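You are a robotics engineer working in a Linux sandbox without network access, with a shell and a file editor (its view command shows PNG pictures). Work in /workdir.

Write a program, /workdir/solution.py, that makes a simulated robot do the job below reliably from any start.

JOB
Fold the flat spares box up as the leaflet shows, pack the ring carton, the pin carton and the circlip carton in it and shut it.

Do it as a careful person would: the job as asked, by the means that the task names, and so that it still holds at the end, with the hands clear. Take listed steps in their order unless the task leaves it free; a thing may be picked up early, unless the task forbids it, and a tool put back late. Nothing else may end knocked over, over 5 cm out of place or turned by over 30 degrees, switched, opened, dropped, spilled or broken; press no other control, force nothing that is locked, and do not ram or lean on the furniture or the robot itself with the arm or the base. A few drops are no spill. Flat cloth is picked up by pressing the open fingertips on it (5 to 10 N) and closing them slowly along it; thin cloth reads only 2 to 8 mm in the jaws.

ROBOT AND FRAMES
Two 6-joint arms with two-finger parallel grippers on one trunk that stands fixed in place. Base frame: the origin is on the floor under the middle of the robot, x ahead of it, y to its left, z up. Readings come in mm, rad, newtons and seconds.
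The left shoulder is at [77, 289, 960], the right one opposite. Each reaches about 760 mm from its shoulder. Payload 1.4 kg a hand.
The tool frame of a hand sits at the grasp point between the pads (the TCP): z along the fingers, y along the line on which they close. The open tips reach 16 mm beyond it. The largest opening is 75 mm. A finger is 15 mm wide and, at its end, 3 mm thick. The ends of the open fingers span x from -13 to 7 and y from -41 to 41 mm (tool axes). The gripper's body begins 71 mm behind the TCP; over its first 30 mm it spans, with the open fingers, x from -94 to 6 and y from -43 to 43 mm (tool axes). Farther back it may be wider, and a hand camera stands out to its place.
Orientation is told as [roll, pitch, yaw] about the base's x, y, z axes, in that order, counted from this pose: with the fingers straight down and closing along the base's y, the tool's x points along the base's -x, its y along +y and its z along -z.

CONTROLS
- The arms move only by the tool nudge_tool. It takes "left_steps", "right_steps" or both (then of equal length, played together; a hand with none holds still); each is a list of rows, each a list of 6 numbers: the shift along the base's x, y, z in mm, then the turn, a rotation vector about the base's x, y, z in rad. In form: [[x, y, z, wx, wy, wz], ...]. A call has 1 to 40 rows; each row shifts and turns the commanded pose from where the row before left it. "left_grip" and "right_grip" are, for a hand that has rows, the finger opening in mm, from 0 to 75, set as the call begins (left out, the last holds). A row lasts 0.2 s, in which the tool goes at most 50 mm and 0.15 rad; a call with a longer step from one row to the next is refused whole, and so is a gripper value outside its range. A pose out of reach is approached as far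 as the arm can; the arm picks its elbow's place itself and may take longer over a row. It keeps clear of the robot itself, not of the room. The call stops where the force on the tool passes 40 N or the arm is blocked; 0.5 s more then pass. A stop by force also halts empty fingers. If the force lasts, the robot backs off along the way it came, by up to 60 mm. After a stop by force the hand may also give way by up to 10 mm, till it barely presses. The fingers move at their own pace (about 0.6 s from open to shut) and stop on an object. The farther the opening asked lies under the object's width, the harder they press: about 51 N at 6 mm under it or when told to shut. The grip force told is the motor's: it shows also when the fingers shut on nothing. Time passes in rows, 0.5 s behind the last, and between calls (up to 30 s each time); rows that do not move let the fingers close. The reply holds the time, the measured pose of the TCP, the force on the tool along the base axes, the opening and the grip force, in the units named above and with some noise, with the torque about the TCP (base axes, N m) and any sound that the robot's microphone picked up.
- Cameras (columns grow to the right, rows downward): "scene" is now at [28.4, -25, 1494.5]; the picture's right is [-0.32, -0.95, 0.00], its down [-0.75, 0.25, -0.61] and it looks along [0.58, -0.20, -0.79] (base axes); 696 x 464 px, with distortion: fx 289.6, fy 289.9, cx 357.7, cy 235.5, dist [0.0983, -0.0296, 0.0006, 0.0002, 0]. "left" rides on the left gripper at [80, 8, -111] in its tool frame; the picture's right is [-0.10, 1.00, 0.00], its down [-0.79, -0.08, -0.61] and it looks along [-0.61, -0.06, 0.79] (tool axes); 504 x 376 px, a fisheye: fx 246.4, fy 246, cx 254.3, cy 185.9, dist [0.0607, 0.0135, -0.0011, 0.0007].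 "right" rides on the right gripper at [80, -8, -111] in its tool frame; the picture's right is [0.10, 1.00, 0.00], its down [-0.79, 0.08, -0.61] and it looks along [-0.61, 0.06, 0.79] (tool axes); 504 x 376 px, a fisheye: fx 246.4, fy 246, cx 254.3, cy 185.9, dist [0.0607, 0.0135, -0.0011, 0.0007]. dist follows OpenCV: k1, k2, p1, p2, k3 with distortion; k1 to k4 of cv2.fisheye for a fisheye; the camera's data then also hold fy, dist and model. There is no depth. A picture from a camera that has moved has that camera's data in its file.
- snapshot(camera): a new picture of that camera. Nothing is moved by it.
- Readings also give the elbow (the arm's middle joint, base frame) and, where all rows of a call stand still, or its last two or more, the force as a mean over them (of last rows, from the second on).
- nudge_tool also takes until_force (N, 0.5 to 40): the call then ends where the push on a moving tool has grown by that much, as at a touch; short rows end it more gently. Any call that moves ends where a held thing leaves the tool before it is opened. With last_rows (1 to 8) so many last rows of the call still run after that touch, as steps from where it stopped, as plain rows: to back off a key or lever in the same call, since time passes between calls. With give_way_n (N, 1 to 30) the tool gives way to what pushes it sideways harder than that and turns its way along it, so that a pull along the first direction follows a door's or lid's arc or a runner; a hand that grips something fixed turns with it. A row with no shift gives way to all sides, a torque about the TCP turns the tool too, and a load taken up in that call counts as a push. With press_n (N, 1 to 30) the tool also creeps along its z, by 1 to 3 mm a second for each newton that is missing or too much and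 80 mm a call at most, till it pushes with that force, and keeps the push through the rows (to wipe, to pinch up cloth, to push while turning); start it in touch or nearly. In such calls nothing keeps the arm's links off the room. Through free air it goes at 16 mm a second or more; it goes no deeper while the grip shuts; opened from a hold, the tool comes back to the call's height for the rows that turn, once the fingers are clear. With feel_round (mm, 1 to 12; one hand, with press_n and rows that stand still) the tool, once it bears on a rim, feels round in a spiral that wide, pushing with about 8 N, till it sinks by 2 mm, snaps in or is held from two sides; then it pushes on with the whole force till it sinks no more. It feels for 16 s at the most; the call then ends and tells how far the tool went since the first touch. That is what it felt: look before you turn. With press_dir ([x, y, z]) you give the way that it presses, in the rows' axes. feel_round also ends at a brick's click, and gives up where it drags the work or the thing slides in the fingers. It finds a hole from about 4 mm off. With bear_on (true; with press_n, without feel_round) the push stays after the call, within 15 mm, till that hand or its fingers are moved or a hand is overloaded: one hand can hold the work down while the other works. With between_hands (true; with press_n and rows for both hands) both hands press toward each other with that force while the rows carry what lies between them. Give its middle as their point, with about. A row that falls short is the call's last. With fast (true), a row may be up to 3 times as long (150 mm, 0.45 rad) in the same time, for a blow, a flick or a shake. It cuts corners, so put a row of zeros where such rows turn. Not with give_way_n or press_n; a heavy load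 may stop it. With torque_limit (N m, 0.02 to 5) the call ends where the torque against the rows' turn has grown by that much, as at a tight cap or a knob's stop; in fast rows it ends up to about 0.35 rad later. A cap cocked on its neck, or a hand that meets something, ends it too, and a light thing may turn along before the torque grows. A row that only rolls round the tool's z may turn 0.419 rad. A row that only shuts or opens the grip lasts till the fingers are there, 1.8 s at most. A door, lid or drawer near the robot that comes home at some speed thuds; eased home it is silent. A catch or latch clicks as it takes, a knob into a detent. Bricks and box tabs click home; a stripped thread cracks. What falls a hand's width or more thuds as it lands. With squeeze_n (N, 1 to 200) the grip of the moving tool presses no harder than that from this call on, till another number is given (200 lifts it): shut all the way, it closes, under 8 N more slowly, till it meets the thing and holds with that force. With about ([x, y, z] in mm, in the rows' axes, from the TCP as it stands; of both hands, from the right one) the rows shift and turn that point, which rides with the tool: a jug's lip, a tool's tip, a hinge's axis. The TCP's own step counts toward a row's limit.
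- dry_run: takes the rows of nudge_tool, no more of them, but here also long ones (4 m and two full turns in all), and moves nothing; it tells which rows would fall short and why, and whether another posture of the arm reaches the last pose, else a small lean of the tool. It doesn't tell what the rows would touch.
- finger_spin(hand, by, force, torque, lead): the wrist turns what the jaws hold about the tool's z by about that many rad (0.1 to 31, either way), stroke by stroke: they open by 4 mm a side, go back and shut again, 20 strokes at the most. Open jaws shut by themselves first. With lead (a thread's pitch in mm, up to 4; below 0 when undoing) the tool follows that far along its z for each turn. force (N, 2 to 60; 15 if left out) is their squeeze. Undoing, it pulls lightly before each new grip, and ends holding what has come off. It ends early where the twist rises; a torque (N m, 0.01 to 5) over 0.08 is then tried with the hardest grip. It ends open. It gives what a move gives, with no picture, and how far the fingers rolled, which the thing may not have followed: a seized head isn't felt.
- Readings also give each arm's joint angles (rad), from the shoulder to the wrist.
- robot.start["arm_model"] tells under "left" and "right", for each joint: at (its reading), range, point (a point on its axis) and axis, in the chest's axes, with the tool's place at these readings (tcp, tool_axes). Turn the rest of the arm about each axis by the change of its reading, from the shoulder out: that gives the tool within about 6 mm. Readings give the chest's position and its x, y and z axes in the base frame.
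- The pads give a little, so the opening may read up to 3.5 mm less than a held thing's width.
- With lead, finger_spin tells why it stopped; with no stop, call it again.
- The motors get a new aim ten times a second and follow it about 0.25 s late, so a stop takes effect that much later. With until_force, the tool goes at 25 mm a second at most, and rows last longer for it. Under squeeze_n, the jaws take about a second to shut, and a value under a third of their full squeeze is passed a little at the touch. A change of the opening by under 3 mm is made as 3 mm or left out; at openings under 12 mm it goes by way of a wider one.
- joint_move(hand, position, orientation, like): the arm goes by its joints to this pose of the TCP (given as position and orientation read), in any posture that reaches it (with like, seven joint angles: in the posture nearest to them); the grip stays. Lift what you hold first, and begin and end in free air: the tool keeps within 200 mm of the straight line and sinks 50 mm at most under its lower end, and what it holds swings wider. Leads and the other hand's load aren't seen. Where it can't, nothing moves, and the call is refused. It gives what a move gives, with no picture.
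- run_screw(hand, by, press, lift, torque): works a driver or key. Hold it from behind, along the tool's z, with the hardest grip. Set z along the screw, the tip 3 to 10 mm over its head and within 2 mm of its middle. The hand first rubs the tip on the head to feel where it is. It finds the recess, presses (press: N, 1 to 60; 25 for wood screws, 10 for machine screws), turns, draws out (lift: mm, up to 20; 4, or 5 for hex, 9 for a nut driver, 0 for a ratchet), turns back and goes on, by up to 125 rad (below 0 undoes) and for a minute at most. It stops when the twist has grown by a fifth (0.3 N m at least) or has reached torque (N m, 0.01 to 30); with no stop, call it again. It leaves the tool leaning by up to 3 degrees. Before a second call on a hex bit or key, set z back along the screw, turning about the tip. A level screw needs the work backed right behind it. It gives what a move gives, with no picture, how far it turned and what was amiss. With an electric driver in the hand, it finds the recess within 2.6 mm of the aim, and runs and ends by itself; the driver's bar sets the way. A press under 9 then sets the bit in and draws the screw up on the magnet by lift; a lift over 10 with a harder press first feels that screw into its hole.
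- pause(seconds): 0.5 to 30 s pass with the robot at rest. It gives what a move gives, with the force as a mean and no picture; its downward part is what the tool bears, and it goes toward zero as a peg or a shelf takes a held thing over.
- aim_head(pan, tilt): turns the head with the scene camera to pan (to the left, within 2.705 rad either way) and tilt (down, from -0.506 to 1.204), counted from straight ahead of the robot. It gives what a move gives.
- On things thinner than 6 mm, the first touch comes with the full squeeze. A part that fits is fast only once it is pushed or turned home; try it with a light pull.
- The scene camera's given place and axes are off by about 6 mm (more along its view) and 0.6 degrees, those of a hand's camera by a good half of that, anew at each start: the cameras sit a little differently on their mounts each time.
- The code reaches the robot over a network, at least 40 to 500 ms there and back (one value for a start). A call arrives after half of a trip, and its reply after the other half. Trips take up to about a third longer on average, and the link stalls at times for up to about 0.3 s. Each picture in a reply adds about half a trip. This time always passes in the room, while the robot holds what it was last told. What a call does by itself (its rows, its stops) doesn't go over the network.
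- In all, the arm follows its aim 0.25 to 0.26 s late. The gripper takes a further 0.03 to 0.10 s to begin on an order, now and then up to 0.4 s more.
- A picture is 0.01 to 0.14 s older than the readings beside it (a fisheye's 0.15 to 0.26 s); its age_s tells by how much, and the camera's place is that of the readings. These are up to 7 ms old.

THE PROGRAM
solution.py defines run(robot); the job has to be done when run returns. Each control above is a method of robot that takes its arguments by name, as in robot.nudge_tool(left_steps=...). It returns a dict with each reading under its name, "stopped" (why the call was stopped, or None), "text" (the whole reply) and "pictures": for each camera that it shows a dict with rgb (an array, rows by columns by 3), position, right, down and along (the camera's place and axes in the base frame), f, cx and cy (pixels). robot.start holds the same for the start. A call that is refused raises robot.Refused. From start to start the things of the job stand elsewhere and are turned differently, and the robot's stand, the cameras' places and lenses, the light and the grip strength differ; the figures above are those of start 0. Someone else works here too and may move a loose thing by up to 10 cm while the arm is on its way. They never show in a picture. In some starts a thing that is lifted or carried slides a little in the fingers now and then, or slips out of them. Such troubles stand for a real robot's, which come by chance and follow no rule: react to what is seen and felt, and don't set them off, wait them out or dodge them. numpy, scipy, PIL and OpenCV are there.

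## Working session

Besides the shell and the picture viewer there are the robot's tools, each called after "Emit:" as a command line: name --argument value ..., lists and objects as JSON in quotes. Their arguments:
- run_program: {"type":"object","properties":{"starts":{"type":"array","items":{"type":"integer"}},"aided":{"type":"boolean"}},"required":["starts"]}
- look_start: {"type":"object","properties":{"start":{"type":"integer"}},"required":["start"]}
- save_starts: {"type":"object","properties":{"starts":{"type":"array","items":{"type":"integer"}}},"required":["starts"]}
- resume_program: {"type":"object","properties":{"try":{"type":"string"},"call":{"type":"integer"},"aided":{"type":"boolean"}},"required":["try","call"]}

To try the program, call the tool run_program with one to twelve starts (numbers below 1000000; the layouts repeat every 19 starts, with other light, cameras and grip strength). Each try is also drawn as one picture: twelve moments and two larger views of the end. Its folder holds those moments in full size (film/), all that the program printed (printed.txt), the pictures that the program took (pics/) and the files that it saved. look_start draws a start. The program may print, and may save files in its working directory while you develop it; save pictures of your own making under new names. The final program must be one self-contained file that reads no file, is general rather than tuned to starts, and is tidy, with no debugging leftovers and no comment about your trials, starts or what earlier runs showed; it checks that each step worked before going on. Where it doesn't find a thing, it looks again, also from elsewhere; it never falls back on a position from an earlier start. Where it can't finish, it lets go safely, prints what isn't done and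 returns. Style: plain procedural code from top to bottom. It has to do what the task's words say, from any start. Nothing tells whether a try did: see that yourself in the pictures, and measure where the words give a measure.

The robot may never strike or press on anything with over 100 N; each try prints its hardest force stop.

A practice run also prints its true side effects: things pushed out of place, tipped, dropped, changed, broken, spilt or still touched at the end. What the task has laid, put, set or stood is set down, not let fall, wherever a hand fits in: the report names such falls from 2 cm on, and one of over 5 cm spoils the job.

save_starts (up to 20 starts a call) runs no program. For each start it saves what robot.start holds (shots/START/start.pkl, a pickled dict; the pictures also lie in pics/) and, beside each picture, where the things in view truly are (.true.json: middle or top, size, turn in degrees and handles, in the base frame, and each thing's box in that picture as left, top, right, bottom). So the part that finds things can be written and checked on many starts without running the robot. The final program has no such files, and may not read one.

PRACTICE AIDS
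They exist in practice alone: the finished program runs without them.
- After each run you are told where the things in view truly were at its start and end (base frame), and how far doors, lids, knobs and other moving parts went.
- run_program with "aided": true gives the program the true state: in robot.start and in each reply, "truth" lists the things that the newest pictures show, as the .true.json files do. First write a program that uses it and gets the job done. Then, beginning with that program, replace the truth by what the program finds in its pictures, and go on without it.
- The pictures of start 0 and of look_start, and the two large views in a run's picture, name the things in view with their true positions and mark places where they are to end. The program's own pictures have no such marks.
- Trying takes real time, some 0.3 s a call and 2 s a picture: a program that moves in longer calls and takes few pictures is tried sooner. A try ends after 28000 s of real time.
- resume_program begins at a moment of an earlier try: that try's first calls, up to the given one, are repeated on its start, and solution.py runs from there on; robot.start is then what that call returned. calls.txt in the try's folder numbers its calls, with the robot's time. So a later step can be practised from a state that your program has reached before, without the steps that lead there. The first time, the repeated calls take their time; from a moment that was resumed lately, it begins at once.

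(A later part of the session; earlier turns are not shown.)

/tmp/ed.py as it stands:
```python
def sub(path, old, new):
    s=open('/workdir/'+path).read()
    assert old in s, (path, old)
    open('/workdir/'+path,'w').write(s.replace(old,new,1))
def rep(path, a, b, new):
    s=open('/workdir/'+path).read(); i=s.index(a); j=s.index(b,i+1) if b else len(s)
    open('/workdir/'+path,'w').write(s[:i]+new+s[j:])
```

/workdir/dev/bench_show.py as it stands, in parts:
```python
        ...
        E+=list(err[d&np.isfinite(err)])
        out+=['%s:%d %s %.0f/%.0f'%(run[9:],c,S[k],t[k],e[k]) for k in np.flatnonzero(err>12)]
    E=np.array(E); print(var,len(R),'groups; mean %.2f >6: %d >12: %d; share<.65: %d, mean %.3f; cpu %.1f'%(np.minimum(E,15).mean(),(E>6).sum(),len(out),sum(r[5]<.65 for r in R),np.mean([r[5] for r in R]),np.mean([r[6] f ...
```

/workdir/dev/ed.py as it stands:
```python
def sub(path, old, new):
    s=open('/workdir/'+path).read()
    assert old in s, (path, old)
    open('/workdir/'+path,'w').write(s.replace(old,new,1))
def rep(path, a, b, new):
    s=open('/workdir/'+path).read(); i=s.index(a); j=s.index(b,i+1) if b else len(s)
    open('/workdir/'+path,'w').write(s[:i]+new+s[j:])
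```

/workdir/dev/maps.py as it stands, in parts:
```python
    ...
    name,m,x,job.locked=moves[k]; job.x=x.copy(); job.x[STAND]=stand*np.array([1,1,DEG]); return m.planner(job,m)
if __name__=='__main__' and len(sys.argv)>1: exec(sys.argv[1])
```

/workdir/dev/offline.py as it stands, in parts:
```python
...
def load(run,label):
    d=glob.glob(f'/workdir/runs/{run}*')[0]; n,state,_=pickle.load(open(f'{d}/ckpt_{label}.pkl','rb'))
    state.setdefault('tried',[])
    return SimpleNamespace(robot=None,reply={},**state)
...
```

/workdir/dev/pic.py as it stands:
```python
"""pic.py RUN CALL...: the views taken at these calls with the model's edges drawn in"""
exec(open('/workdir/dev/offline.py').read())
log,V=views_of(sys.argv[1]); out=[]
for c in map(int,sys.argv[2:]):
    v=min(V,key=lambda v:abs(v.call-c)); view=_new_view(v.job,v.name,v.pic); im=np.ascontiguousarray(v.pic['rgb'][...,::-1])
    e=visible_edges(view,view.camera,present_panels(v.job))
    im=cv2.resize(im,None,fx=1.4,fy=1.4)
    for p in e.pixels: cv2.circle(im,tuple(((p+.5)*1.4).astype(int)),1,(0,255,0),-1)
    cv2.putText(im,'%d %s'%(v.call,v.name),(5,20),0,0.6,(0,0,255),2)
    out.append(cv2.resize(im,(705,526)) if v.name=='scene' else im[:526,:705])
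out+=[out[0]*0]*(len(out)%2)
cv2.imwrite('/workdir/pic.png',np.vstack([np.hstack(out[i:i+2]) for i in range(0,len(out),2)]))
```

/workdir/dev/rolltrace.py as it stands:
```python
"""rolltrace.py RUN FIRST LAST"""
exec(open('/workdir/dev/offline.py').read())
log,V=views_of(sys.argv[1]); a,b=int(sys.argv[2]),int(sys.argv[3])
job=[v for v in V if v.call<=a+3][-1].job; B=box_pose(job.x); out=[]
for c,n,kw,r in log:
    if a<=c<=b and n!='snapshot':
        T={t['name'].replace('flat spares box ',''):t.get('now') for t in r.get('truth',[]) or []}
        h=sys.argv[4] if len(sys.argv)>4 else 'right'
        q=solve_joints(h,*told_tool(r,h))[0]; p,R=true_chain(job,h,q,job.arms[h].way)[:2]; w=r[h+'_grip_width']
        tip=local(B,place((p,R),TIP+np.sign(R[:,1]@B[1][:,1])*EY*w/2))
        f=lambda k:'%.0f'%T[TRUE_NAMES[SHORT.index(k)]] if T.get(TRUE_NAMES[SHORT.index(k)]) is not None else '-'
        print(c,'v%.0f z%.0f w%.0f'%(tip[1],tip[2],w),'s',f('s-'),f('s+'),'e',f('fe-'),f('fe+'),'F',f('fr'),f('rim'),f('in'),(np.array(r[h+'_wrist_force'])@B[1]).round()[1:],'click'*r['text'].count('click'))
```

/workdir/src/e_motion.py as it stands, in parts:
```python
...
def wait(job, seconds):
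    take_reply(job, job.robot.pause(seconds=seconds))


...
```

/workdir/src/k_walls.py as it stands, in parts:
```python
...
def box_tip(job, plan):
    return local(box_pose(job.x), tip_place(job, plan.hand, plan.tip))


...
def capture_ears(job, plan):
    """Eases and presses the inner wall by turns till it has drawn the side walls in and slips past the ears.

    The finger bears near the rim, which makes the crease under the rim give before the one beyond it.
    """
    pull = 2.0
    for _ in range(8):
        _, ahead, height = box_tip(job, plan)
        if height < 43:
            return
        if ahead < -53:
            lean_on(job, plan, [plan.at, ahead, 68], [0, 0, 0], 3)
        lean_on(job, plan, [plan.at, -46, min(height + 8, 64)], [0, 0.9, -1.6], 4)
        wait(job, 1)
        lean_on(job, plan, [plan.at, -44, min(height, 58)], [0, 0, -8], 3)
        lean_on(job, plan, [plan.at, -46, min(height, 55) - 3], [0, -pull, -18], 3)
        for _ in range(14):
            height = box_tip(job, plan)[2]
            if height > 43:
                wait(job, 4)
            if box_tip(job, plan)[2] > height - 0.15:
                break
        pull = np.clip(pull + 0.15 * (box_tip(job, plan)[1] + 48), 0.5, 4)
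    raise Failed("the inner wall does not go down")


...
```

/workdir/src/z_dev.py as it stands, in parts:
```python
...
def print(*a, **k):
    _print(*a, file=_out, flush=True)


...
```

```bash
cd /workdir && python3 dev/rolltrace.py 117_start120 342 400
```

```text
342 v-37 z58 w66 s 72 71 e 130 131 F 100 49 14 [-0. 14.] 
343 v-46 z68 w66 s 70 71 e 115 115 F 97 41 9 [4. 2.] 
344 v-46 z68 w66 s 70 71 e 115 114 F 97 41 9 [5. 2.] 
345 v-41 z60 w66 s 73 74 e 121 121 F 97 49 12 [-1. 14.] 
346 v-43 z57 w66 s 75 75 e 124 124 F 97 53 13 [ 3. 20.] 
347 v-43 z55 w66 s 77 77 e 127 127 F 96 58 13 [ 1. 19.] 
348 v-43 z55 w66 s 78 78 e 128 128 F 96 60 13 [ 2. 17.] 
349 v-43 z54 w66 s 78 79 e 129 129 F 96 62 13 [ 1. 17.] 
350 v-43 z53 w66 s 79 79 e 130 130 F 95 64 13 [ 1. 17.] 
351 v-44 z53 w66 s 80 80 e 130 130 F 95 66 13 [ 2. 17.] 
352 v-44 z53 w66 s 80 81 e 131 131 F 95 67 12 [ 1. 17.] 
353 v-44 z53 w66 s 81 81 e 131 131 F 95 67 12 [ 2. 17.] 
354 v-47 z65 w66 s 78 80 e 106 104 F 92 53 8 [4. 1.] 
355 v-48 z66 w66 s 78 80 e 105 103 F 92 53 8 [ 4. -0.] 
356 v-43 z58 w66 s 81 82 e 108 106 F 92 59 12 [-7. 13.] 
357 v-47 z54 w66 s 81 82 e 108 106 F 92 58 18 [ 4. 25.] 
358 v-47 z51 w66 s 83 84 e 110 107 F 92 62 23 [ 2. 23.] 
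359 v-47 z49 w66 s 85 85 e 110 107 F 91 65 24 [ 2. 22.] 
360 v-47 z48 w66 s 86 86 e 110 107 F 91 67 24 [ 0. 21.] 
361 v-47 z47 w66 s 87 87 e 110 107 F 91 70 24 [ 1. 21.] 
362 v-47 z46 w66 s 88 88 e 110 107 F 91 72 24 [ 1. 21.] 
363 v-47 z45 w66 s 90 89 e 110 107 F 91 74 24 [ 2. 20.] 
364 v-47 z44 w66 s 92 91 e 109 106 F 91 79 24 [ 1. 19.] 
365 v-47 z43 w66 s 92 91 e 107 106 F 91 81 24 [ 2. 20.] 
366 v-47 z43 w66 s 92 92 e 105 105 F 91 82 25 [ 0. 20.] 
367 v-47 z42 w66 s 92 92 e 104 104 F 91 82 26 [ 1. 19.] 
368 v-48 z41 w66 s 92 92 e 102 102 F 91 82 31 [ 1. 19.] 
369 v-51 z11 w66 s 92 90 e 90 90 F 89 95 64 [1. 9.] 
370 v-50 z4 w66 s 92 90 e 90 90 F 89 93 67 [-1. -3.] 
371 v-57 z5 w22 s 89 89 e 90 90 F 89 84 81 [-2. -0.] 
372 v-53 z6 w24 s 89 89 e 90 90 F 89 85 78 [-0. -1.] 
373 v-67 z6 w9 s 88 88 e 90 90 F 90 70 110 [8. 1.] 
374 v-64 z4 w10 s 88 88 e 90 90 F 90 74 106 [-7. 11.] 
375 v-63 z3 w11 s 89 89 e 90 90 F 91 77 103 [-12.  11.] 
376 v-63 z3 w13 s 89 89 e 90 90 F 91 80 100 [-12.  12.] clickclick
377 v-60 z2 w74 s 89 89 e 90 90 F 90 80 99 [-9. 14.] 
378 v-52 z82 w75 s 89 89 e 90 90 F 90 80 99 [-9. -1.] 
379 v-69 z79 w0 s 89 89 e 90 90 F 90 80 99 [6. 1.] 
381 v-69 z126 w0 s 89 89 e 90 - F 90 80 99 [-0. -3.] 
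382 v-70 z127 w0 s 89 89 e 90 - F 90 80 99 [-1. -4.] 
383 v-419 z286 w0 s 89 89 e 90 - F 90 80 99 [0. 4.] 
384 v-419 z285 w0 s 89 - e 90 - F - 80 - [-2.  3.] 
```

```bash
cd /workdir && python3 - <<'EOF'
exec(open('/workdir/dev/ed.py').read())
rep('src/k_walls.py','        for _ in range(14):\n','        pull = np.clip(pull','''        heights = [99, 99, box_tip(job, plan)[2]]
        while 43 < heights[-1] < heights[-3] - 0.3:
            wait(job, 4)
            heights.append(box_tip(job, plan)[2])
''')
EOF
sed -n '/^def capture_ears/,/^def move_jaws/p' src/k_walls.py | tail -14
cat > dev/tune.py <<'EOF'
import pickle,numpy as np,sys
from scipy.optimize import minimize
DEG=np.pi/180
S=['s-','fe-','be-','s+','fe+','be+','fr','rim','in','bk','lid','flp','w-','w+']
C=pickle.load(open('/tmp/feats_a.pkl','rb'))+pickle.load(open('/tmp/feats_b.pkl','rb'))
def prep(fn):
    out=[]
    for c in C:
        X=np.array([sum(fn(E,R,n) for (E,R),n in zip(F,c['names'])) for F in c['F']])
        a=np.array([h[0] for h in c['H']]); sp=np.array([h[1] for h in c['H']])
        out.append((np.c_[X,-((a-c['prior'])/c['spread'])**2/2],np.abs(a-c['true'])/DEG,c))
    return out
def report(D,w,tag,show=True):
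    E=np.array([e[(X@w).argmax()] for X,e,c in D]); best=np.array([e.min() for X,e,c in D])
    print(tag,len(D),'mean %.2f >6: %d >12: %d (unreachable >12: %d)'%(np.minimum(E,15).mean(),(E>6).sum(),(E>12).sum(),(best>12).sum()),np.round(w/abs(w[-1]),2))
    if show: print('    ','; '.join('%s:%d %s %.0f/%.0f'%(c['run'][9:],c['call'],S[c['k']],c['true']/DEG,c['H'][(X@w).argmax()][0]/DEG) for (X,e,c),x in zip(D,E) if x>12))
def fit(D):
    def loss(w):
        L=0; G=np.zeros_like(w)
        for X,e,c in D:
            s=X@w; p=np.exp(s-s.max()); p/=p.sum(); t=np.exp(-(e/7)**2/2)+1e-4; q=p*t; L-=np.log(q.sum()); G-=(q/q.sum()-p)@X
        return L+.05*w@w,G+.1*w
    r=minimize(loss,np.zeros(D[0][0].shape[1])+.01,jac=True,method='L-BFGS-B'); print('loss %.1f'%r.fun,'scale %.2f'%r.x[-1]); return r.x
def parts(E):
    panel,backed,scale,step,val,val2,facing,cut,crease=E.T; backed=backed>0
    return backed,scale,step,val,val2,facing*scale*35>3,cut,np.clip(2*scale,.4,1),crease>0
def base(E,R,n):
    backed,scale,step,val,val2,ok,cut,w,crease=parts(E); s=np.minimum(step/.12,1); a=w*ok*~backed; b=w*ok*backed
    return np.array([a@s,a.sum(),b@s,b.sum()])
if __name__=='__main__':
    D=prep(base); report(D,np.array([1,-.55,.6,-.33,1]),'now'); report(D,fit(D),'fitted')
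    def reg(E,R,n): return np.r_[base(E,R,n),R]
    D=prep(reg); report(D,fit(D),'region')
    def val(E,R,n):
        backed,scale,step,val,val2,ok,cut,w,crease=parts(E); v=np.clip(val2/.12,0,1); b=w*backed*ok; c=w*~ok; a=w*ok*~backed
        return np.r_[base(E,R,n),R,b@v,a@v,c@v,c@np.minimum(step/.12,1),c.sum()]
    D=prep(val); report(D,fit(D),'valley')
EOF
python3 dev/tune.py
```

```text
            lean_on(job, plan, [plan.at, ahead, 68], [0, 0, 0], 3)
        lean_on(job, plan, [plan.at, -46, min(height + 8, 64)], [0, 0.9, -1.6], 4)
        wait(job, 1)
        lean_on(job, plan, [plan.at, -44, min(height, 58)], [0, 0, -8], 3)
        lean_on(job, plan, [plan.at, -46, min(height, 55) - 3], [0, -pull, -18], 3)
        heights = [99, 99, box_tip(job, plan)[2]]
        while 43 < heights[-1] < heights[-3] - 0.3:
            wait(job, 4)
            heights.append(box_tip(job, plan)[2])
        pull = np.clip(pull + 0.15 * (box_tip(job, plan)[1] + 48), 0.5, 4)
    raise Failed("the inner wall does not go down")


def move_jaws(job, plan, opening, squeeze, point, force, tilt=0):
now 883 mean nan >6: 107 >12: 50 (unreachable >12: 1) [ 1.   -0.55  0.6  -0.33  1.  ]
     87:109 be- -0/13; 87:113 be- -0/16; 88:193 be- 74/97; 89:198 fe+ 80/97; 90:227 s- 79/96; 90:227 be- -1/12; 95:332 fe- 90/72; 95:332 rim 179/152; 96:73 s- 76/97; 96:242 s+ 79/60; 120:73 be- 0/12; 120:255 s+ 79/51; 120:255 be+ 81/94; 120:417 s- 72/89; 120:493 s- 72/89; 120:493 fe- 77/96; 121:71 fe- -1/72; 121:71 be- -1/20; 121:155 fe+ 78/99; 121:366 rim 179/155; 122:154 be- 0/12; 122:164 be- 0/13; 122:170 be- 0/13; 122:232 be+ 83/96; 122:246 be+ 83/69; 123:156 fe- 68/54; 124:635 lid 32/57; 124:635 flp 46/24; 125:71 be- -1/12; 125:77 be- -1/24; 125:88 be- -1/24; 125:95 be- -1/24; 125:108 be- -1/12; 125:115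 be- -1/12; 125:126 be- -1/24; 125:134 be- -1/24; 125:147 be- -1/24; 125:153 be- -1/24; 125:163 be- -1/24; 125:169 be- -1/12; 125:246 fe- 80/97; 125:731 flp 87/65; 126:226 fe+ 77/63; 126:583 bk 48/93; 126:583 lid 31/48; 126:583 flp 45/0; 93:202 be- 84/50; 98:174 fe+ 78/95; 98:334 rim 179/141; 98:519 bk 17/4
loss nan scale 0.01
fitted 883 mean nan >6: 322 >12: 278 (unreachable >12: 1) [1. 1. 1. 1. 1.]
     87:57 s- 50/120; 87:74 s- 77/109; 87:74 be- -0/35; 87:80 be- -0/61; 87:91 be- -0/24; 87:98 be- -0/47; 87:109 be- -0/59; 87:109 s+ 45/-25; 87:113 be- -0/16; 87:124 be- -0/33; 87:141 fe- 75/90; 87:169 fe+ 77/113; 87:227 be+ 81/120; 87:325 be- 78/98; 87:353 be- 92/2; 87:403 bk 44/-12; 87:609 bk 88/29; 88:74 s- 78/125; 88:74 fe- -1/35; 88:130 s+ 75/100; 88:175 fe+ 77/117; 88:193 be- 74/120; 88:222 fe+ 77/103; 88:228 fe+ 77/118; 88:262 fr 36/130; 88:335 be- 92/112; 88:384 bk 44/0; 88:596 bk 88/31; 89:60 s- 38/108; 89:198 fe+ 80/97; 89:246 s+ 78/113; 89:246 fe+ 80/121; 89:600 bk 87/46; 90:108 fe+ 0/29; 90:167 s- 79/113; 90:167 be- -1/25; 90:227 s- 79/104; 90:227 be- -1/74; 90:385 be- 91/3; 90:538 bk 20/36; 90:538 flp 46/71; 90:693 bk 88/50; 91:124 s- 74/95; 91:198 be+ 83/112; 91:349 be+ 92/104; 91:383 bk 44/-12; 91:626 lid 95/-16; 92:116 s- 79/96; 92:116 be- -0/12; 92:160 fe+ 76/102; 92:207 fe+ 76/98; 92:224 fe+ 76/48; 92:230 fe+ 76/108; 93:58 s- 54/104; 93:70 s- 77/135; 93:70 be- -0/26; 93:164 fe+ 79/98; 93:326 fe- 90/48; 93:326 s+ 89/-21; 93:332 fe- 90/112; 93:624 bk 87/50; 94:71 fe+ -0/44; 94:126 s- 79/95; 94:126 fe- -1/19; 94:126 be- -1/24; 94:139 fe- 74/4; 94:150 fe- 81/118; 94:305 fr 30/103; 94:363 be- 93/2; 94:378 be+ 91/70; 94:649 bk 88/47; 95:73 s- 79/101; 95:73 be- -1/21; 95:128 s+ 79/116; 95:128 be+ -1/48; 95:176 fe+ 77/110; 95:233 fe+ 77/117; 95:332 fe- 90/49; 95:332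 s+ 89/-3; 95:332 rim 179/152; 95:388 be+ 92/115; 95:423 bk 44/-12; 95:676 bk 88/34; 96:73 s- 76/105; 96:73 fe- -0/31; 96:123 s+ 42/18; 96:185 fe+ 78/108; 96:202 be- 73/95; 96:233 be+ 78/124; 96:242 s+ 79/-0; 96:242 be+ 78/123; 96:420 bk 44/-12; 96:671 bk 88/27; 96:671 lid 95/7; 97:71 be- -0/21; 97:116 s+ 48/103; 97:133 s+ 77/106; 97:133 be+ 0/39; 97:150 fe- 78/13; 97:180 fe+ 80/106; 97:226 be+ 80/123; 97:392 bk 44/-12; 98:126 s- 55/112; 98:134 s- 55/103; 98:149 s- 78/124; 98:149 be- -0/61; 98:166 fe- 76/0; 98:180 fe+ 76/98; 98:237 fe+ 76/92; 98:237 be+ 77/125; 98:335 s- 75/90; 98:452 fr 19/60; 120:59 s- 47/120; 120:73 s- 76/115; 120:73 be- 0/12; 120:178 fe+ 79/117; 120:244 be+ 81/119; 120:255 fe+ 79/119; 120:255 be+ 81/94; 120:263 fe- 71/112; 120:263 be- 85/100; 120:380 rim 103/136; 120:417 s- 72/120; 120:417 rim 49/135; 120:460 rim 101/132; 120:493 s- 72/89; 120:493 fe- 77/57; 120:493 rim 62/175; 120:577 rim 103/134; 121:58 s- 44/116; 121:71 fe- -1/72; 121:71 be- -1/20; 121:155 fe+ 78/99; 121:214 fe+ 78/106; 121:214 be+ 80/66; 121:222 be- 73/39; 121:222 be+ 80/109; 121:245 fe- 72/99; 121:245 be+ 80/107; 121:270 fe- 78/100; 121:270 be+ 80/107; 121:366 fe- 90/49; 121:366 rim 179/86; 121:410 be- 89/1; 121:424 be+ 90/123; 121:454 bk 44/-12; 121:678 bk 88/15; 122:119 s- 40/103; 122:132 s- 76/94; 122:132 be- 0/36; 122:154 be- 0/12; 122:164 be- 0/13; 122:170 be- 0/13; 122:183 fe+ 80/117; 122:232 be+ 83/108; 122:239 be+ 83/118; 122:246 fe+ 80/116; 122:246 be+ 83/105; 122:254 be+ 83/119; 122:724 bk 88/12; 123:73 s- 76/98; 123:127 s+ 74/-2; 123:127 be+ 0/33; 123:139 s+ 79/-4; 123:139 be+ -0/34; 123:156 fe- 68/54; 123:170 fe- 80/116; 123:198 fe+ 75/120; 123:242 s+ 80/107; 123:242 fe+ 75/93; 123:250 fe- 80/120; 123:250 be+ 79/97; 123:662 bk 88/32; 124:81 fe+ -0/118; 124:124 s- 54/116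; 124:138 s- 77/105; 124:138 be- 0/25; 124:166 fe+ 76/120; 124:226 be+ 79/96; 124:234 be+ 79/120; 124:238 be- 78/122; 124:293 fr 39/123; 124:349 be- 92/2; 124:401 bk 44/-12; 124:635 lid 32/0; 124:635 flp 46/120; 124:696 bk 87/12; 124:696 lid 94/13; 125:58 s- 53/119; 125:71 s- 79/96; 125:71 fe- -1/34; 125:71 be- -1/29; 125:77 be- -1/24; 125:88 be- -1/24; 125:95 be- -1/61; 125:108 be- -1/84; 125:115 be- -1/24; 125:126 be- -1/12; 125:126 s+ 78/99; 125:126 fe+ -0/88; 125:134 be- -1/24; 125:147 be- -1/12; 125:153 be- -1/24; 125:163 be- -1/24; 125:169 be- -1/73; 125:181 fe+ 76/102; 125:238 s+ 78/64; 125:238 fe+ 76/119; 125:246 fe- 80/97; 125:246 be+ 81/119; 125:394 be+ 91/115; 125:428 bk 44/-12; 125:670 lid 35/23; 125:670 flp 48/73; 125:731 bk 87/49; 125:731 flp 87/65; 126:73 s- 78/107; 126:73 fe- -1/111; 126:135 fe+ 0/100; 126:154 fe- 76/114; 126:182 fe+ 77/103; 126:217 be+ 77/120; 126:226 fe+ 77/93; 126:226 be+ 76/113; 126:234 fe- 76/112; 126:234 be- 74/91; 126:234 be+ 76/96; 126:583 bk 48/0; 126:583 lid 31/12; 126:583 flp 45/120; 126:589 flp 45/130; 126:643 bk 88/49; 127:145 fe- 28/120; 127:450 bk 42/-12; 127:665 bk 87/49; 128:91 be+ 0/44; 128:131 s- 47/117; 128:144 s- 78/95; 128:144 be- -0/36; 128:225 be+ 80/111; 128:251 be+ 80/111; 128:259 be- 78/110; 128:259 fe+ 75/100; 128:387 be+ 92/-16; 129:87 fe+ -0/43; 129:118 s- 46/116; 129:130 s- 77/91; 129:130 be- -0/24; 129:175 fe+ 78/106; 129:236 be+ 82/112; 129:257 be+ 82/123; 129:358 be- 92/29; 129:696 bk 87/12; 129:696 lid 93/-14; 93:57 s- 51/106; 93:69 s- 77/96; 93:69 fe- -0/36; 93:69 be- -0/23; 93:100 s+ 46/105; 93:113 fe+ -0/64; 93:113 be+ 0/79; 93:166 fe+ 76/121; 93:260 fe+ 76/119; 93:268 fe- 70/103; 93:408 bk 44/-12; 93:629 bk 88/27; 98:131 s- 78/107; 98:131 be- 0/58; 98:145 fe- 79/93; 98:174 fe+ 78/95; 98:231 be+ 82/115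; 98:239 fe- 79/-1; 98:239 be+ 82/117; 98:334 fr 90/28; 98:334 rim 179/84; 98:428 bk 44/-12; 98:519 bk 17/58; 98:668 bk 87/25
loss nan scale 0.01
region 883 mean nan >6: 257 >12: 203 (unreachable >12: 1) [1. 1. 1. 1. 1. 1. 1.]
     87:74 s- 77/109; 87:74 be- -0/35; 87:80 be- -0/61; 87:91 be- -0/24; 87:98 be- -0/47; 87:109 be- -0/46; 87:113 be- -0/16; 87:124 be- -0/46; 87:141 fe- 75/90; 87:169 fe+ 77/113; 87:227 be+ 81/120; 87:325 be- 78/98; 87:353 be- 92/2; 88:74 fe- -1/35; 88:175 fe+ 77/117; 88:193 be- 74/120; 88:222 fe+ 77/103; 88:228 fe+ 77/118; 88:335 be- 92/112; 89:198 fe+ 80/97; 89:246 fe+ 80/121; 90:108 fe+ 0/29; 90:167 s- 79/113; 90:167 be- -1/25; 90:227 s- 79/104; 90:227 be- -1/74; 90:385 be- 91/3; 90:538 bk 20/36; 90:538 flp 46/71; 91:124 s- 74/95; 91:198 be+ 83/112; 92:116 s- 79/96; 92:116 be- -0/12; 92:160 fe+ 76/102; 92:207 fe+ 76/98; 92:230 fe+ 76/108; 93:70 s- 77/135; 93:70 be- -0/26; 93:164 fe+ 79/98; 93:326 fe- 90/109; 93:332 fe- 90/112; 94:71 fe+ -0/26; 94:126 s- 79/95; 94:126 fe- -1/19; 94:126 be- -1/24; 94:139 fe- 74/88; 94:363 be- 93/1; 94:378 be+ 91/70; 95:73 s- 79/101; 95:73 be- -1/21; 95:128 s+ 79/116; 95:128 be+ -1/48; 95:233 fe+ 77/117; 95:332 fe- 90/49; 95:332 rim 179/152; 95:388 be+ 92/115; 96:73 s- 76/105; 96:73 fe- -0/31; 96:123 s+ 42/18; 96:185 fe+ 78/108; 96:202 be- 73/95; 96:233 be+ 78/124; 96:242 s+ 79/60; 96:242 be+ 78/123; 97:71 be- -0/21; 97:133 s+ 77/106; 97:133 be+ 0/39; 97:150 fe- 78/13; 97:180 fe+ 80/106; 97:226 be+ 80/123; 98:134 s- 55/103; 98:149 s- 78/124; 98:149 be- -0/61; 98:166 fe- 76/0; 98:180 fe+ 76/98; 98:237 fe+ 76/92; 98:335 s- 75/90; 120:73 s- 76/115; 120:73 be- 0/12; 120:178 fe+ 79/103; 120:244 be+ 81/119; 120:255 s+ 79/44; 120:255 be+ 81/94; 120:263 fe- 71/109; 120:263 be- 85/100; 120:380 rim 103/136; 120:417 s- 72/89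; 120:417 rim 49/135; 120:460 rim 101/132; 120:493 s- 72/89; 120:493 fe- 77/57; 120:493 rim 62/116; 120:577 rim 103/134; 121:71 fe- -1/72; 121:71 be- -1/20; 121:155 fe+ 78/99; 121:214 fe+ 78/106; 121:214 be+ 80/66; 121:222 be- 73/39; 121:222 be+ 80/109; 121:245 fe- 72/99; 121:245 be+ 80/107; 121:270 fe- 78/100; 121:270 be+ 80/107; 121:366 fe- 90/49; 121:366 rim 179/86; 121:410 be- 89/1; 121:424 be+ 90/123; 122:132 s- 76/94; 122:132 be- 0/36; 122:154 be- 0/12; 122:164 be- 0/13; 122:183 fe+ 80/117; 122:232 be+ 83/108; 122:239 be+ 83/118; 122:246 fe+ 80/116; 122:246 be+ 83/105; 122:254 be+ 83/119; 123:73 s- 76/98; 123:127 be+ 0/33; 123:139 be+ -0/34; 123:156 fe- 68/54; 123:170 fe- 80/116; 123:198 fe+ 75/120; 123:242 fe+ 75/93; 123:250 fe- 80/120; 123:250 be+ 79/97; 124:81 fe+ -0/21; 124:138 s- 77/99; 124:138 be- 0/25; 124:166 fe+ 76/120; 124:226 be+ 79/96; 124:234 be+ 79/120; 124:238 be- 78/122; 124:349 be- 92/3; 124:635 lid 32/57; 124:696 bk 87/55; 125:71 s- 79/96; 125:71 fe- -1/34; 125:71 be- -1/29; 125:77 be- -1/24; 125:88 be- -1/24; 125:95 be- -1/61; 125:108 be- -1/84; 125:115 be- -1/24; 125:126 be- -1/12; 125:134 be- -1/24; 125:147 be- -1/12; 125:153 be- -1/24; 125:163 be- -1/24; 125:169 be- -1/32; 125:181 fe+ 76/102; 125:238 fe+ 76/119; 125:246 fe- 80/97; 125:246 be+ 81/119; 125:394 be+ 91/115; 125:670 lid 35/23; 125:670 flp 48/73; 125:731 flp 87/65; 126:73 s- 78/107; 126:73 fe- -1/111; 126:154 fe- 76/97; 126:182 fe+ 77/103; 126:217 be+ 77/120; 126:226 fe+ 77/93; 126:226 be+ 76/113; 126:234 fe- 76/112; 126:234 be- 74/91; 126:234 be+ 76/96; 126:583 bk 48/93; 126:583 lid 31/48; 126:583 flp 45/120; 126:589 flp 45/22; 126:643 bk 88/49; 127:145 fe- 28/14; 128:144 s- 78/95; 128:144 be- -0/36; 128:225 be+ 80/111; 128:251 be+ 80/111; 128:259 be- 78/110; 128:259 fe+ 75/100; 129:87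 fe+ -0/35; 129:130 s- 77/91; 129:130 be- -0/24; 129:236 be+ 82/112; 129:257 be+ 82/123; 129:358 be- 92/29; 93:69 s- 77/96; 93:69 fe- -0/36; 93:69 be- -0/23; 93:113 fe+ -0/43; 93:113 be+ 0/79; 93:166 fe+ 76/121; 93:260 fe+ 76/119; 93:268 fe- 70/103; 93:629 bk 88/50; 98:131 s- 78/107; 98:131 be- 0/58; 98:174 fe+ 78/95; 98:231 s+ 77/41; 98:231 be+ 82/115; 98:239 be+ 82/117; 98:334 rim 179/84
loss nan scale 0.01
valley 883 mean nan >6: 203 >12: 131 (unreachable >12: 1) [1. 1. 1. 1. 1. 1. 1. 1. 1. 1. 1. 1.]
     87:74 s- 77/109; 87:80 be- -0/84; 87:109 be- -0/13; 87:338 be- 88/2; 87:353 be- 92/2; 87:369 be+ 96/116; 88:175 fe+ 77/100; 88:193 be- 74/97; 88:222 fe+ 77/106; 88:228 fe+ 77/99; 88:239 rim 3/17; 89:131 fe+ -0/96; 89:198 fe+ 80/97; 90:153 s- 53/98; 90:167 s- 79/95; 90:227 be- -1/36; 90:385 be- 91/3; 90:538 flp 46/71; 91:71 fe+ -0/102; 91:137 fe- 74/96; 91:224 fe+ 73/96; 91:349 be+ 92/118; 92:102 s- 55/103; 92:116 s- 79/96; 92:207 fe+ 76/98; 92:224 fe+ 76/36; 92:230 fe+ 76/108; 93:70 s- 77/135; 93:116 be+ -1/86; 93:326 fe- 90/122; 93:332 fe- 90/112; 94:126 s- 79/95; 94:126 fe- -1/19; 95:73 s- 79/98; 95:233 fe+ 77/107; 95:332 fe- 90/108; 95:332 rim 179/79; 95:388 be+ 92/115; 96:73 s- 76/105; 96:73 fe- -0/27; 96:123 s+ 42/18; 96:185 fe+ 78/95; 96:233 be+ 78/97; 96:242 s+ 79/60; 96:242 be+ 78/105; 97:133 be+ 0/39; 97:357 be+ 91/120; 98:126 s- 55/105; 98:134 s- 55/71; 98:166 fe- 76/0; 98:180 fe+ 76/93; 120:73 s- 76/95; 120:178 fe+ 79/117; 120:244 be+ 81/119; 120:255 s+ 79/44; 120:255 fe+ 79/119; 120:255 be+ 81/120; 120:380 rim 103/158; 120:460 rim 101/132; 120:493 fe- 77/96; 120:493 rim 62/175; 120:535 rim 102/135; 120:577 rim 103/134; 121:71 fe- -1/72; 121:71 be- -1/20; 121:214 fe+ 78/104; 121:366 s- 88/72; 121:366 fe- 90/120; 121:366 rim 179/86; 122:132 s- 76/94; 122:132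 fe- 0/22; 122:154 be- 0/95; 122:164 be- 0/24; 122:170 be- 0/34; 122:183 fe+ 80/117; 122:232 be+ 83/96; 122:239 be+ 83/118; 122:246 be+ 83/122; 123:73 s- 76/98; 123:73 fe- 0/15; 123:242 fe+ 75/97; 124:81 fe+ -0/96; 124:138 s- 77/96; 124:138 be- 0/25; 124:349 be- 92/3; 124:635 lid 32/57; 125:71 s- 79/96; 125:71 fe- -1/25; 125:71 be- -1/12; 125:77 be- -1/12; 125:108 be- -1/84; 125:115 be- -1/12; 125:126 be- -1/12; 125:126 fe+ -0/88; 125:134 be- -1/12; 125:153 be- -1/12; 125:163 be- -1/24; 125:169 be- -1/12; 125:246 fe- 80/115; 125:394 be+ 91/115; 125:670 lid 35/23; 125:731 flp 87/65; 126:73 fe- -1/87; 126:135 fe+ 0/100; 126:182 fe+ 77/103; 126:226 fe+ 77/93; 126:226 be+ 76/113; 126:234 fe- 76/112; 126:583 bk 48/93; 126:583 lid 31/48; 126:583 flp 45/120; 126:589 flp 45/22; 126:643 bk 88/49; 128:225 be+ 80/97; 128:251 fe+ 75/120; 128:259 be- 78/90; 128:674 bk 88/56; 129:87 fe+ -0/91; 129:87 be+ 0/24; 129:249 fe+ 78/95; 129:358 be- 92/3; 93:113 fe+ -0/108; 93:113 be+ 0/79; 93:185 be- 50/116; 98:72 s+ 76/93; 98:131 s- 78/98; 98:231 s+ 77/25; 98:231 be+ 82/104; 98:334 s- 88/104; 98:334 fe- 90/74; 98:334 rim 179/32
```

```bash
cd /workdir && sed -i "s/^def prep(fn):/C=[c for c in C if np.isfinite(c['true'])]\ndef prep(fn):/; s/    if show: print/    if show and (E>12).sum()<30: print/" dev/tune.py && python3 dev/tune.py
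```

```text
now 882 mean 3.13 >6: 107 >12: 50 (unreachable >12: 1) [ 1.   -0.55  0.6  -0.33  1.  ]
loss 208.1 scale 0.81
fitted 882 mean 2.90 >6: 96 >12: 36 (unreachable >12: 1) [ 0.48 -0.5   0.79 -0.51  1.  ]
loss 191.2 scale 1.18
region 882 mean 2.91 >6: 103 >12: 35 (unreachable >12: 1) [ 0.06 -0.05  0.47 -0.33  0.18  0.15  1.  ]
loss 156.4 scale 1.13
valley 882 mean 2.59 >6: 75 >12: 21 (unreachable >12: 1) [ 0.67 -0.43  1.84 -1.04  0.45  0.69  0.35 -0.21  0.7   0.39 -0.32  1.  ]
     88:239 rim 3/17; 89:198 fe+ 80/97; 95:332 rim 179/155; 96:123 s+ 42/18; 96:185 fe+ 78/95; 120:493 fe- 77/96; 121:71 fe- -1/97; 121:71 be- -1/20; 121:366 rim 179/165; 122:154 be- 0/12; 122:164 be- 0/13; 124:635 lid 32/57; 125:163 be- -1/24; 125:246 fe- 80/94; 125:670 lid 35/23; 125:731 flp 87/120; 126:583 bk 48/93; 126:583 lid 31/48; 126:583 flp 45/60; 98:334 rim 179/159; 98:519 bk 17/4
```

```bash
cd /workdir && cat > dev/tune2.py <<'EOF'
exec(open('/workdir/dev/tune.py').read().split("if __name__")[0])
def extra(D,kind):
    out=[]
    for X,e,c in D:
        a=np.array([h[0] for h in c['H']]); sp=np.array([h[1] for h in c['H']]); cols=[]
        if 'z' in kind: cols.append(np.arange(len(a))==0)
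        if 'u' in kind: cols.append(sp>5*DEG)
        if 'a' in kind: cols.append(-np.abs(a-c['prior'])/c['spread'])
        out.append((np.c_[(X[:,:-1],*cols,X[:,-1])],e,c))
    return out
def f1(E,R,n):
    backed,scale,step,val,val2,ok,cut,w,crease=parts(E); s=np.minimum(step/.12,1); v=np.clip(val2/.12,0,1); m=np.maximum(s,v); a=w*~backed; b=w*backed
    return np.r_[a@m,a.sum(),b@m,b.sum(),R.sum()]
def f2(E,R,n):
    backed,scale,step,val,val2,ok,cut,w,crease=parts(E); s=np.minimum(step/.12,1); v=np.clip(val2/.12,0,1); m=np.maximum(s,v)
    return np.r_[w@m,w.sum(),R.sum()]
def f3(E,R,n):
    backed,scale,step,val,val2,ok,cut,w,crease=parts(E); m=np.clip(np.maximum(step,val2)/.2,0,1); a=w*~backed; b=w*backed
    return np.r_[a@m,a.sum(),b@m,b.sum(),R.sum()]
def f4(E,R,n):
    backed,scale,step,val,val2,ok,cut,w,crease=parts(E); m=np.maximum(step,val2); a=w*~backed; b=w*backed
    return np.r_[[a@np.clip(m/t,0,1) for t in (.06,.12,.25)],a.sum(),[b@np.clip(m/t,0,1) for t in (.03,.06,.12,.25)],b.sum(),R.sum()]
def f5(E,R,n):
    backed,scale,step,val,val2,ok,cut,w,crease=parts(E); s=np.minimum(step/.12,1); v=np.clip(val2/.12,0,1); a=w*~backed; b=w*backed; c=np.clip(cut*scale*3,0,1)
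    return np.r_[a@s,a.sum(),b@s,b@v,b.sum(),(b*c)@s,(b*c)@v,b@c,R.sum()]
def f6(E,R,n):
    backed,scale,step,val,val2,ok,cut,w,crease=parts(E); s=np.minimum(step/.12,1); v=np.clip(val/.12,0,1); m=np.maximum(s,v); a=w*~backed; b=w*backed
    return np.r_[a@m,a.sum(),b@m,b.sum(),R.sum()]
def f7(E,R,n):
    backed,scale,step,val,val2,ok,cut,w,crease=parts(E); s=np.minimum(step/.12,1); a=w*~backed; b=w*backed
    return np.r_[a@s,a.sum(),b@s,b.sum(),R.sum()]
for f in (f1,f2,f3,f4,f5,f6,f7):
    D=extra(prep(f),'z'); report(D,fit(D),f.__name__,False)
D=prep(f1)
for k in ('','u','a','zu'):
    E=extra(D,k); report(E,fit(E),'f1'+k,k=='zu')
EOF
python3 dev/tune2.py
```

```text
loss 154.2 scale 0.12
f1 882 mean 2.42 >6: 68 >12: 22 (unreachable >12: 1) [ 2.12 -1.41 13.25 -7.51  3.24 27.71  1.  ]
loss 172.9 scale 0.36
f2 882 mean 2.56 >6: 76 >12: 32 (unreachable >12: 1) [ 3.52 -2.29  0.81  6.85  1.  ]
loss 146.2 scale 0.10
f3 882 mean 2.40 >6: 66 >12: 23 (unreachable >12: 1) [ 6.27 -5.62 15.67 -5.85  3.38 34.8   1.  ]
loss 142.6 scale 0.13
f4 882 mean 2.38 >6: 63 >12: 21 (unreachable >12: 1) [ 3.28 -6.51  5.62 -1.64 -6.3   0.92  9.82  5.8  -3.19  3.9  25.01  1.  ]
loss 146.6 scale 0.11
f5 882 mean 2.34 >6: 58 >12: 21 (unreachable >12: 1) [ 2.4  -1.24 11.05  4.24 -8.59 -8.44  1.03  6.29  2.34 32.03  1.  ]
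loss 153.0 scale 0.10
f6 882 mean 2.37 >6: 64 >12: 22 (unreachable >12: 1) [  3.08  -2.06  18.08 -10.4    4.23  36.64   1.  ]
loss 168.2 scale 0.09
f7 882 mean 2.53 >6: 74 >12: 30 (unreachable >12: 1) [ 2.14 -1.25  8.92 -4.81  2.48 32.44  1.  ]
loss 163.6 scale 0.72
f1 882 mean 2.57 >6: 80 >12: 26 (unreachable >12: 1) [ 0.6  -0.5   2.06 -1.21  0.35  1.  ]
loss 163.2 scale 0.78
f1u 882 mean 2.57 >6: 79 >12: 26 (unreachable >12: 1) [ 0.55 -0.45  1.86 -1.06  0.32  1.46  1.  ]
loss 161.0 scale -0.21
f1a 882 mean 2.52 >6: 77 >12: 24 (unreachable >12: 1) [ 1.19 -0.88  7.44 -4.23  1.84  7.42 -1.  ]
loss 153.9 scale 0.13
f1zu 882 mean 2.38 >6: 66 >12: 20 (unreachable >12: 1) [ 2.04 -1.34 12.07 -6.68  2.91 26.29  8.65  1.  ]
     89:198 fe+ 80/97; 90:227 s- 79/66; 95:332 rim 179/155; 96:185 fe+ 78/95; 98:134 s- 55/71; 120:255 s+ 79/51; 121:71 fe- -1/97; 121:71 be- -1/20; 121:366 rim 179/165; 122:154 be- 0/24; 122:164 be- 0/13; 122:232 be+ 83/96; 124:635 lid 32/57; 124:635 flp 46/24; 125:95 be- -1/24; 125:163 be- -1/24; 125:670 lid 35/23; 126:583 bk 48/93; 126:583 lid 31/48; 98:334 rim 179/159
```

```bash
cd /workdir && python3 dev/pic.py 114_start121 71 72 73 >/dev/null && python3 -c "
import cv2; a=cv2.imread('/workdir/pic.png'); cv2.imwrite('/tmp/a.png',a)" && python3 dev/pic.py 114_start126 583 584 585 && python3 -c "
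import cv2,numpy as np; a=cv2.imread('/tmp/a.png'); b=cv2.imread('/workdir/pic.png')
r=lambda a: np.hstack([a[:526],a[526:,:705]])
cv2.imwrite('/workdir/pic.png',cv2.resize(np.vstack([r(a),r(b)]),None,fx=.8,fy=.8))"; ./p 114_start126 150 | grep -B8 -A8 '^ 58[0-9] A'
```

```text
--- shut_box at call 552, clock 1121
 552 >> shut flap: l 1.1/1.8 at 0.0 z [-17.  -0. -98.] hold [-50. -69.] [  0.  62. -79.] var 0.0 0s
 554 r 148/166 box 429 43 y30 (-7 +5 +1)
 561 l 50/63 box 429 43 y30 (-7 +5 +1) rim 82 in 97
       pushed 99% 1.5 N  rim 86 in 93 bk 91 lid 53
       pushed 100% 1.6 N  lid 61
 577 !! the box does not look as it should 
 577 r 79/133 box 435 35 y31 (-13 +13 -0)
 587 A 264/278 box 459 7 y34 (-7 +6 +0) bk 48 lid 31
 591 A 259/267 box 459 7 y34 (-7 +6 +1)
 591 >> shut flap: l 0.2/1.2 at 0.0 z [   0.   -0. -100.] hold [-50. -69.] [ 21.  60. -77.] var 0.5 0s
 595 r 173/184 box 459 7 y34 (-7 +7 +1)
 601 l 76/82 box 459 7 y34 (-6 +5 +1) rim 89/82 in 90/99
       pushed 99% 1.2 N  bk 90 lid 54
       pushed 100% 1.6 N  lid 64
 615 r 78/87 box 461 2 y34 (-7 +6 +1) rim 90/82 in 89/99
       pushed 82% 6.6 N  flp 109
```

View /workdir/pic.png

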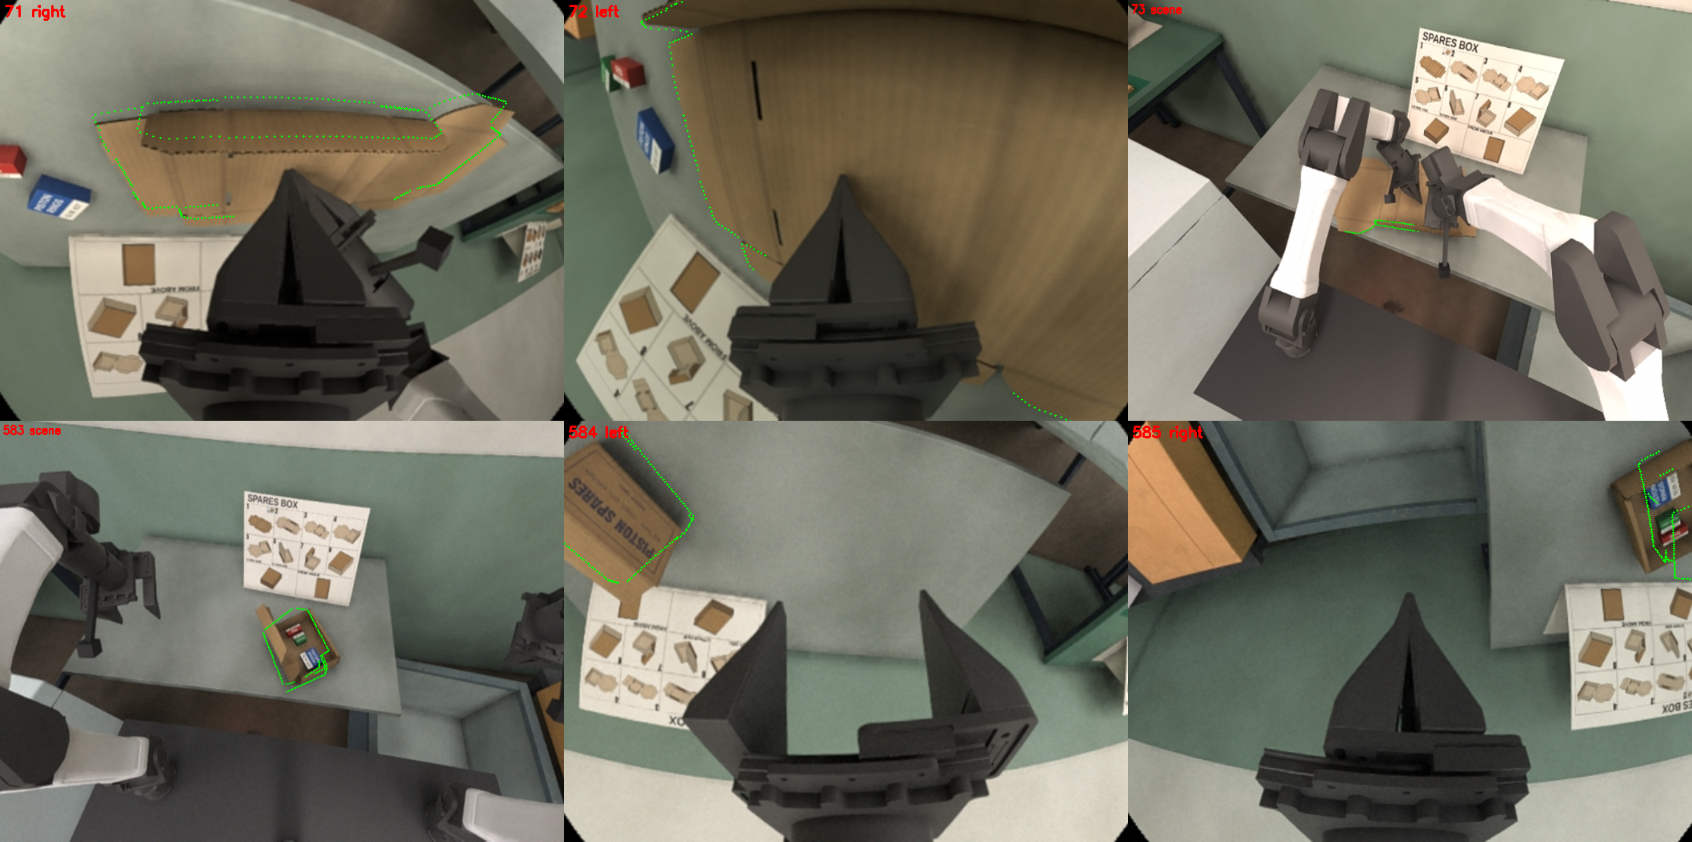

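```bash
cd /workdir && cat > dev/tune3.py <<'EOF'
exec(open('/workdir/dev/tune2.py').read().split("for f in (f1")[0])
def g(E,R,n):
    backed,scale,step,val,val2,ok,cut,w,crease=parts(E); m=np.clip(np.maximum(step,val)/.2,0,1); a=w*~backed; b=w*backed
    return np.r_[a@m,a.sum(),b@m,b.sum(),R.sum()]
D=extra(prep(g),'z'); w=fit(D); report(D,w,'g',False); print(w.round(2))
for w in ([.6,-.24,1.5,-.6,.33,3,.3],[.6,-.24,1.5,-.6,.33,3,.5],[.6,-.24,1.5,-.6,.2,3,.3],[.6,-.3,1.5,-.6,.33,3,.3],[.5,-.2,1.5,-.6,.25,3,.2],[1,-.4,1.5,-.6,.25,3,.3],[.6,-.45,1.5,-.6,.33,3,.25],[.3,-.12,1.5,-.6,.25,3,.25]): report(D,np.array(w),str(w),False)
EOF
python3 dev/tune3.py | cut -c1-110
```

```text
loss 148.0 scale 0.11
g 882 mean 2.39 >6: 65 >12: 23 (unreachable >12: 1) [ 5.4  -4.73 14.07 -5.45  3.38 30.88  1.  ]
[ 0.57 -0.5   1.49 -0.58  0.36  3.27  0.11]
[0.6, -0.24, 1.5, -0.6, 0.33, 3, 0.3] 882 mean 2.47 >6: 72 >12: 27 (unreachable >12: 1) [ 2.  -0.8  5.  -2.   
[0.6, -0.24, 1.5, -0.6, 0.33, 3, 0.5] 882 mean 2.49 >6: 73 >12: 27 (unreachable >12: 1) [ 1.2  -0.48  3.   -1.
[0.6, -0.24, 1.5, -0.6, 0.2, 3, 0.3] 882 mean 2.45 >6: 70 >12: 26 (unreachable >12: 1) [ 2.   -0.8   5.   -2. 
[0.6, -0.3, 1.5, -0.6, 0.33, 3, 0.3] 882 mean 2.43 >6: 69 >12: 24 (unreachable >12: 1) [ 2.  -1.   5.  -2.   1
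[0.5, -0.2, 1.5, -0.6, 0.25, 3, 0.2] 882 mean 2.45 >6: 69 >12: 25 (unreachable >12: 1) [ 2.5  -1.    7.5  -3. 
[1, -0.4, 1.5, -0.6, 0.25, 3, 0.3] 882 mean 2.47 >6: 71 >12: 27 (unreachable >12: 1) [ 3.33 -1.33  5.   -2.   
[0.6, -0.45, 1.5, -0.6, 0.33, 3, 0.25] 882 mean 2.39 >6: 64 >12: 23 (unreachable >12: 1) [ 2.4  -1.8   6.   -2
[0.3, -0.12, 1.5, -0.6, 0.25, 3, 0.25] 882 mean 2.40 >6: 65 >12: 24 (unreachable >12: 1) [ 1.2  -0.48  6.   -2
```

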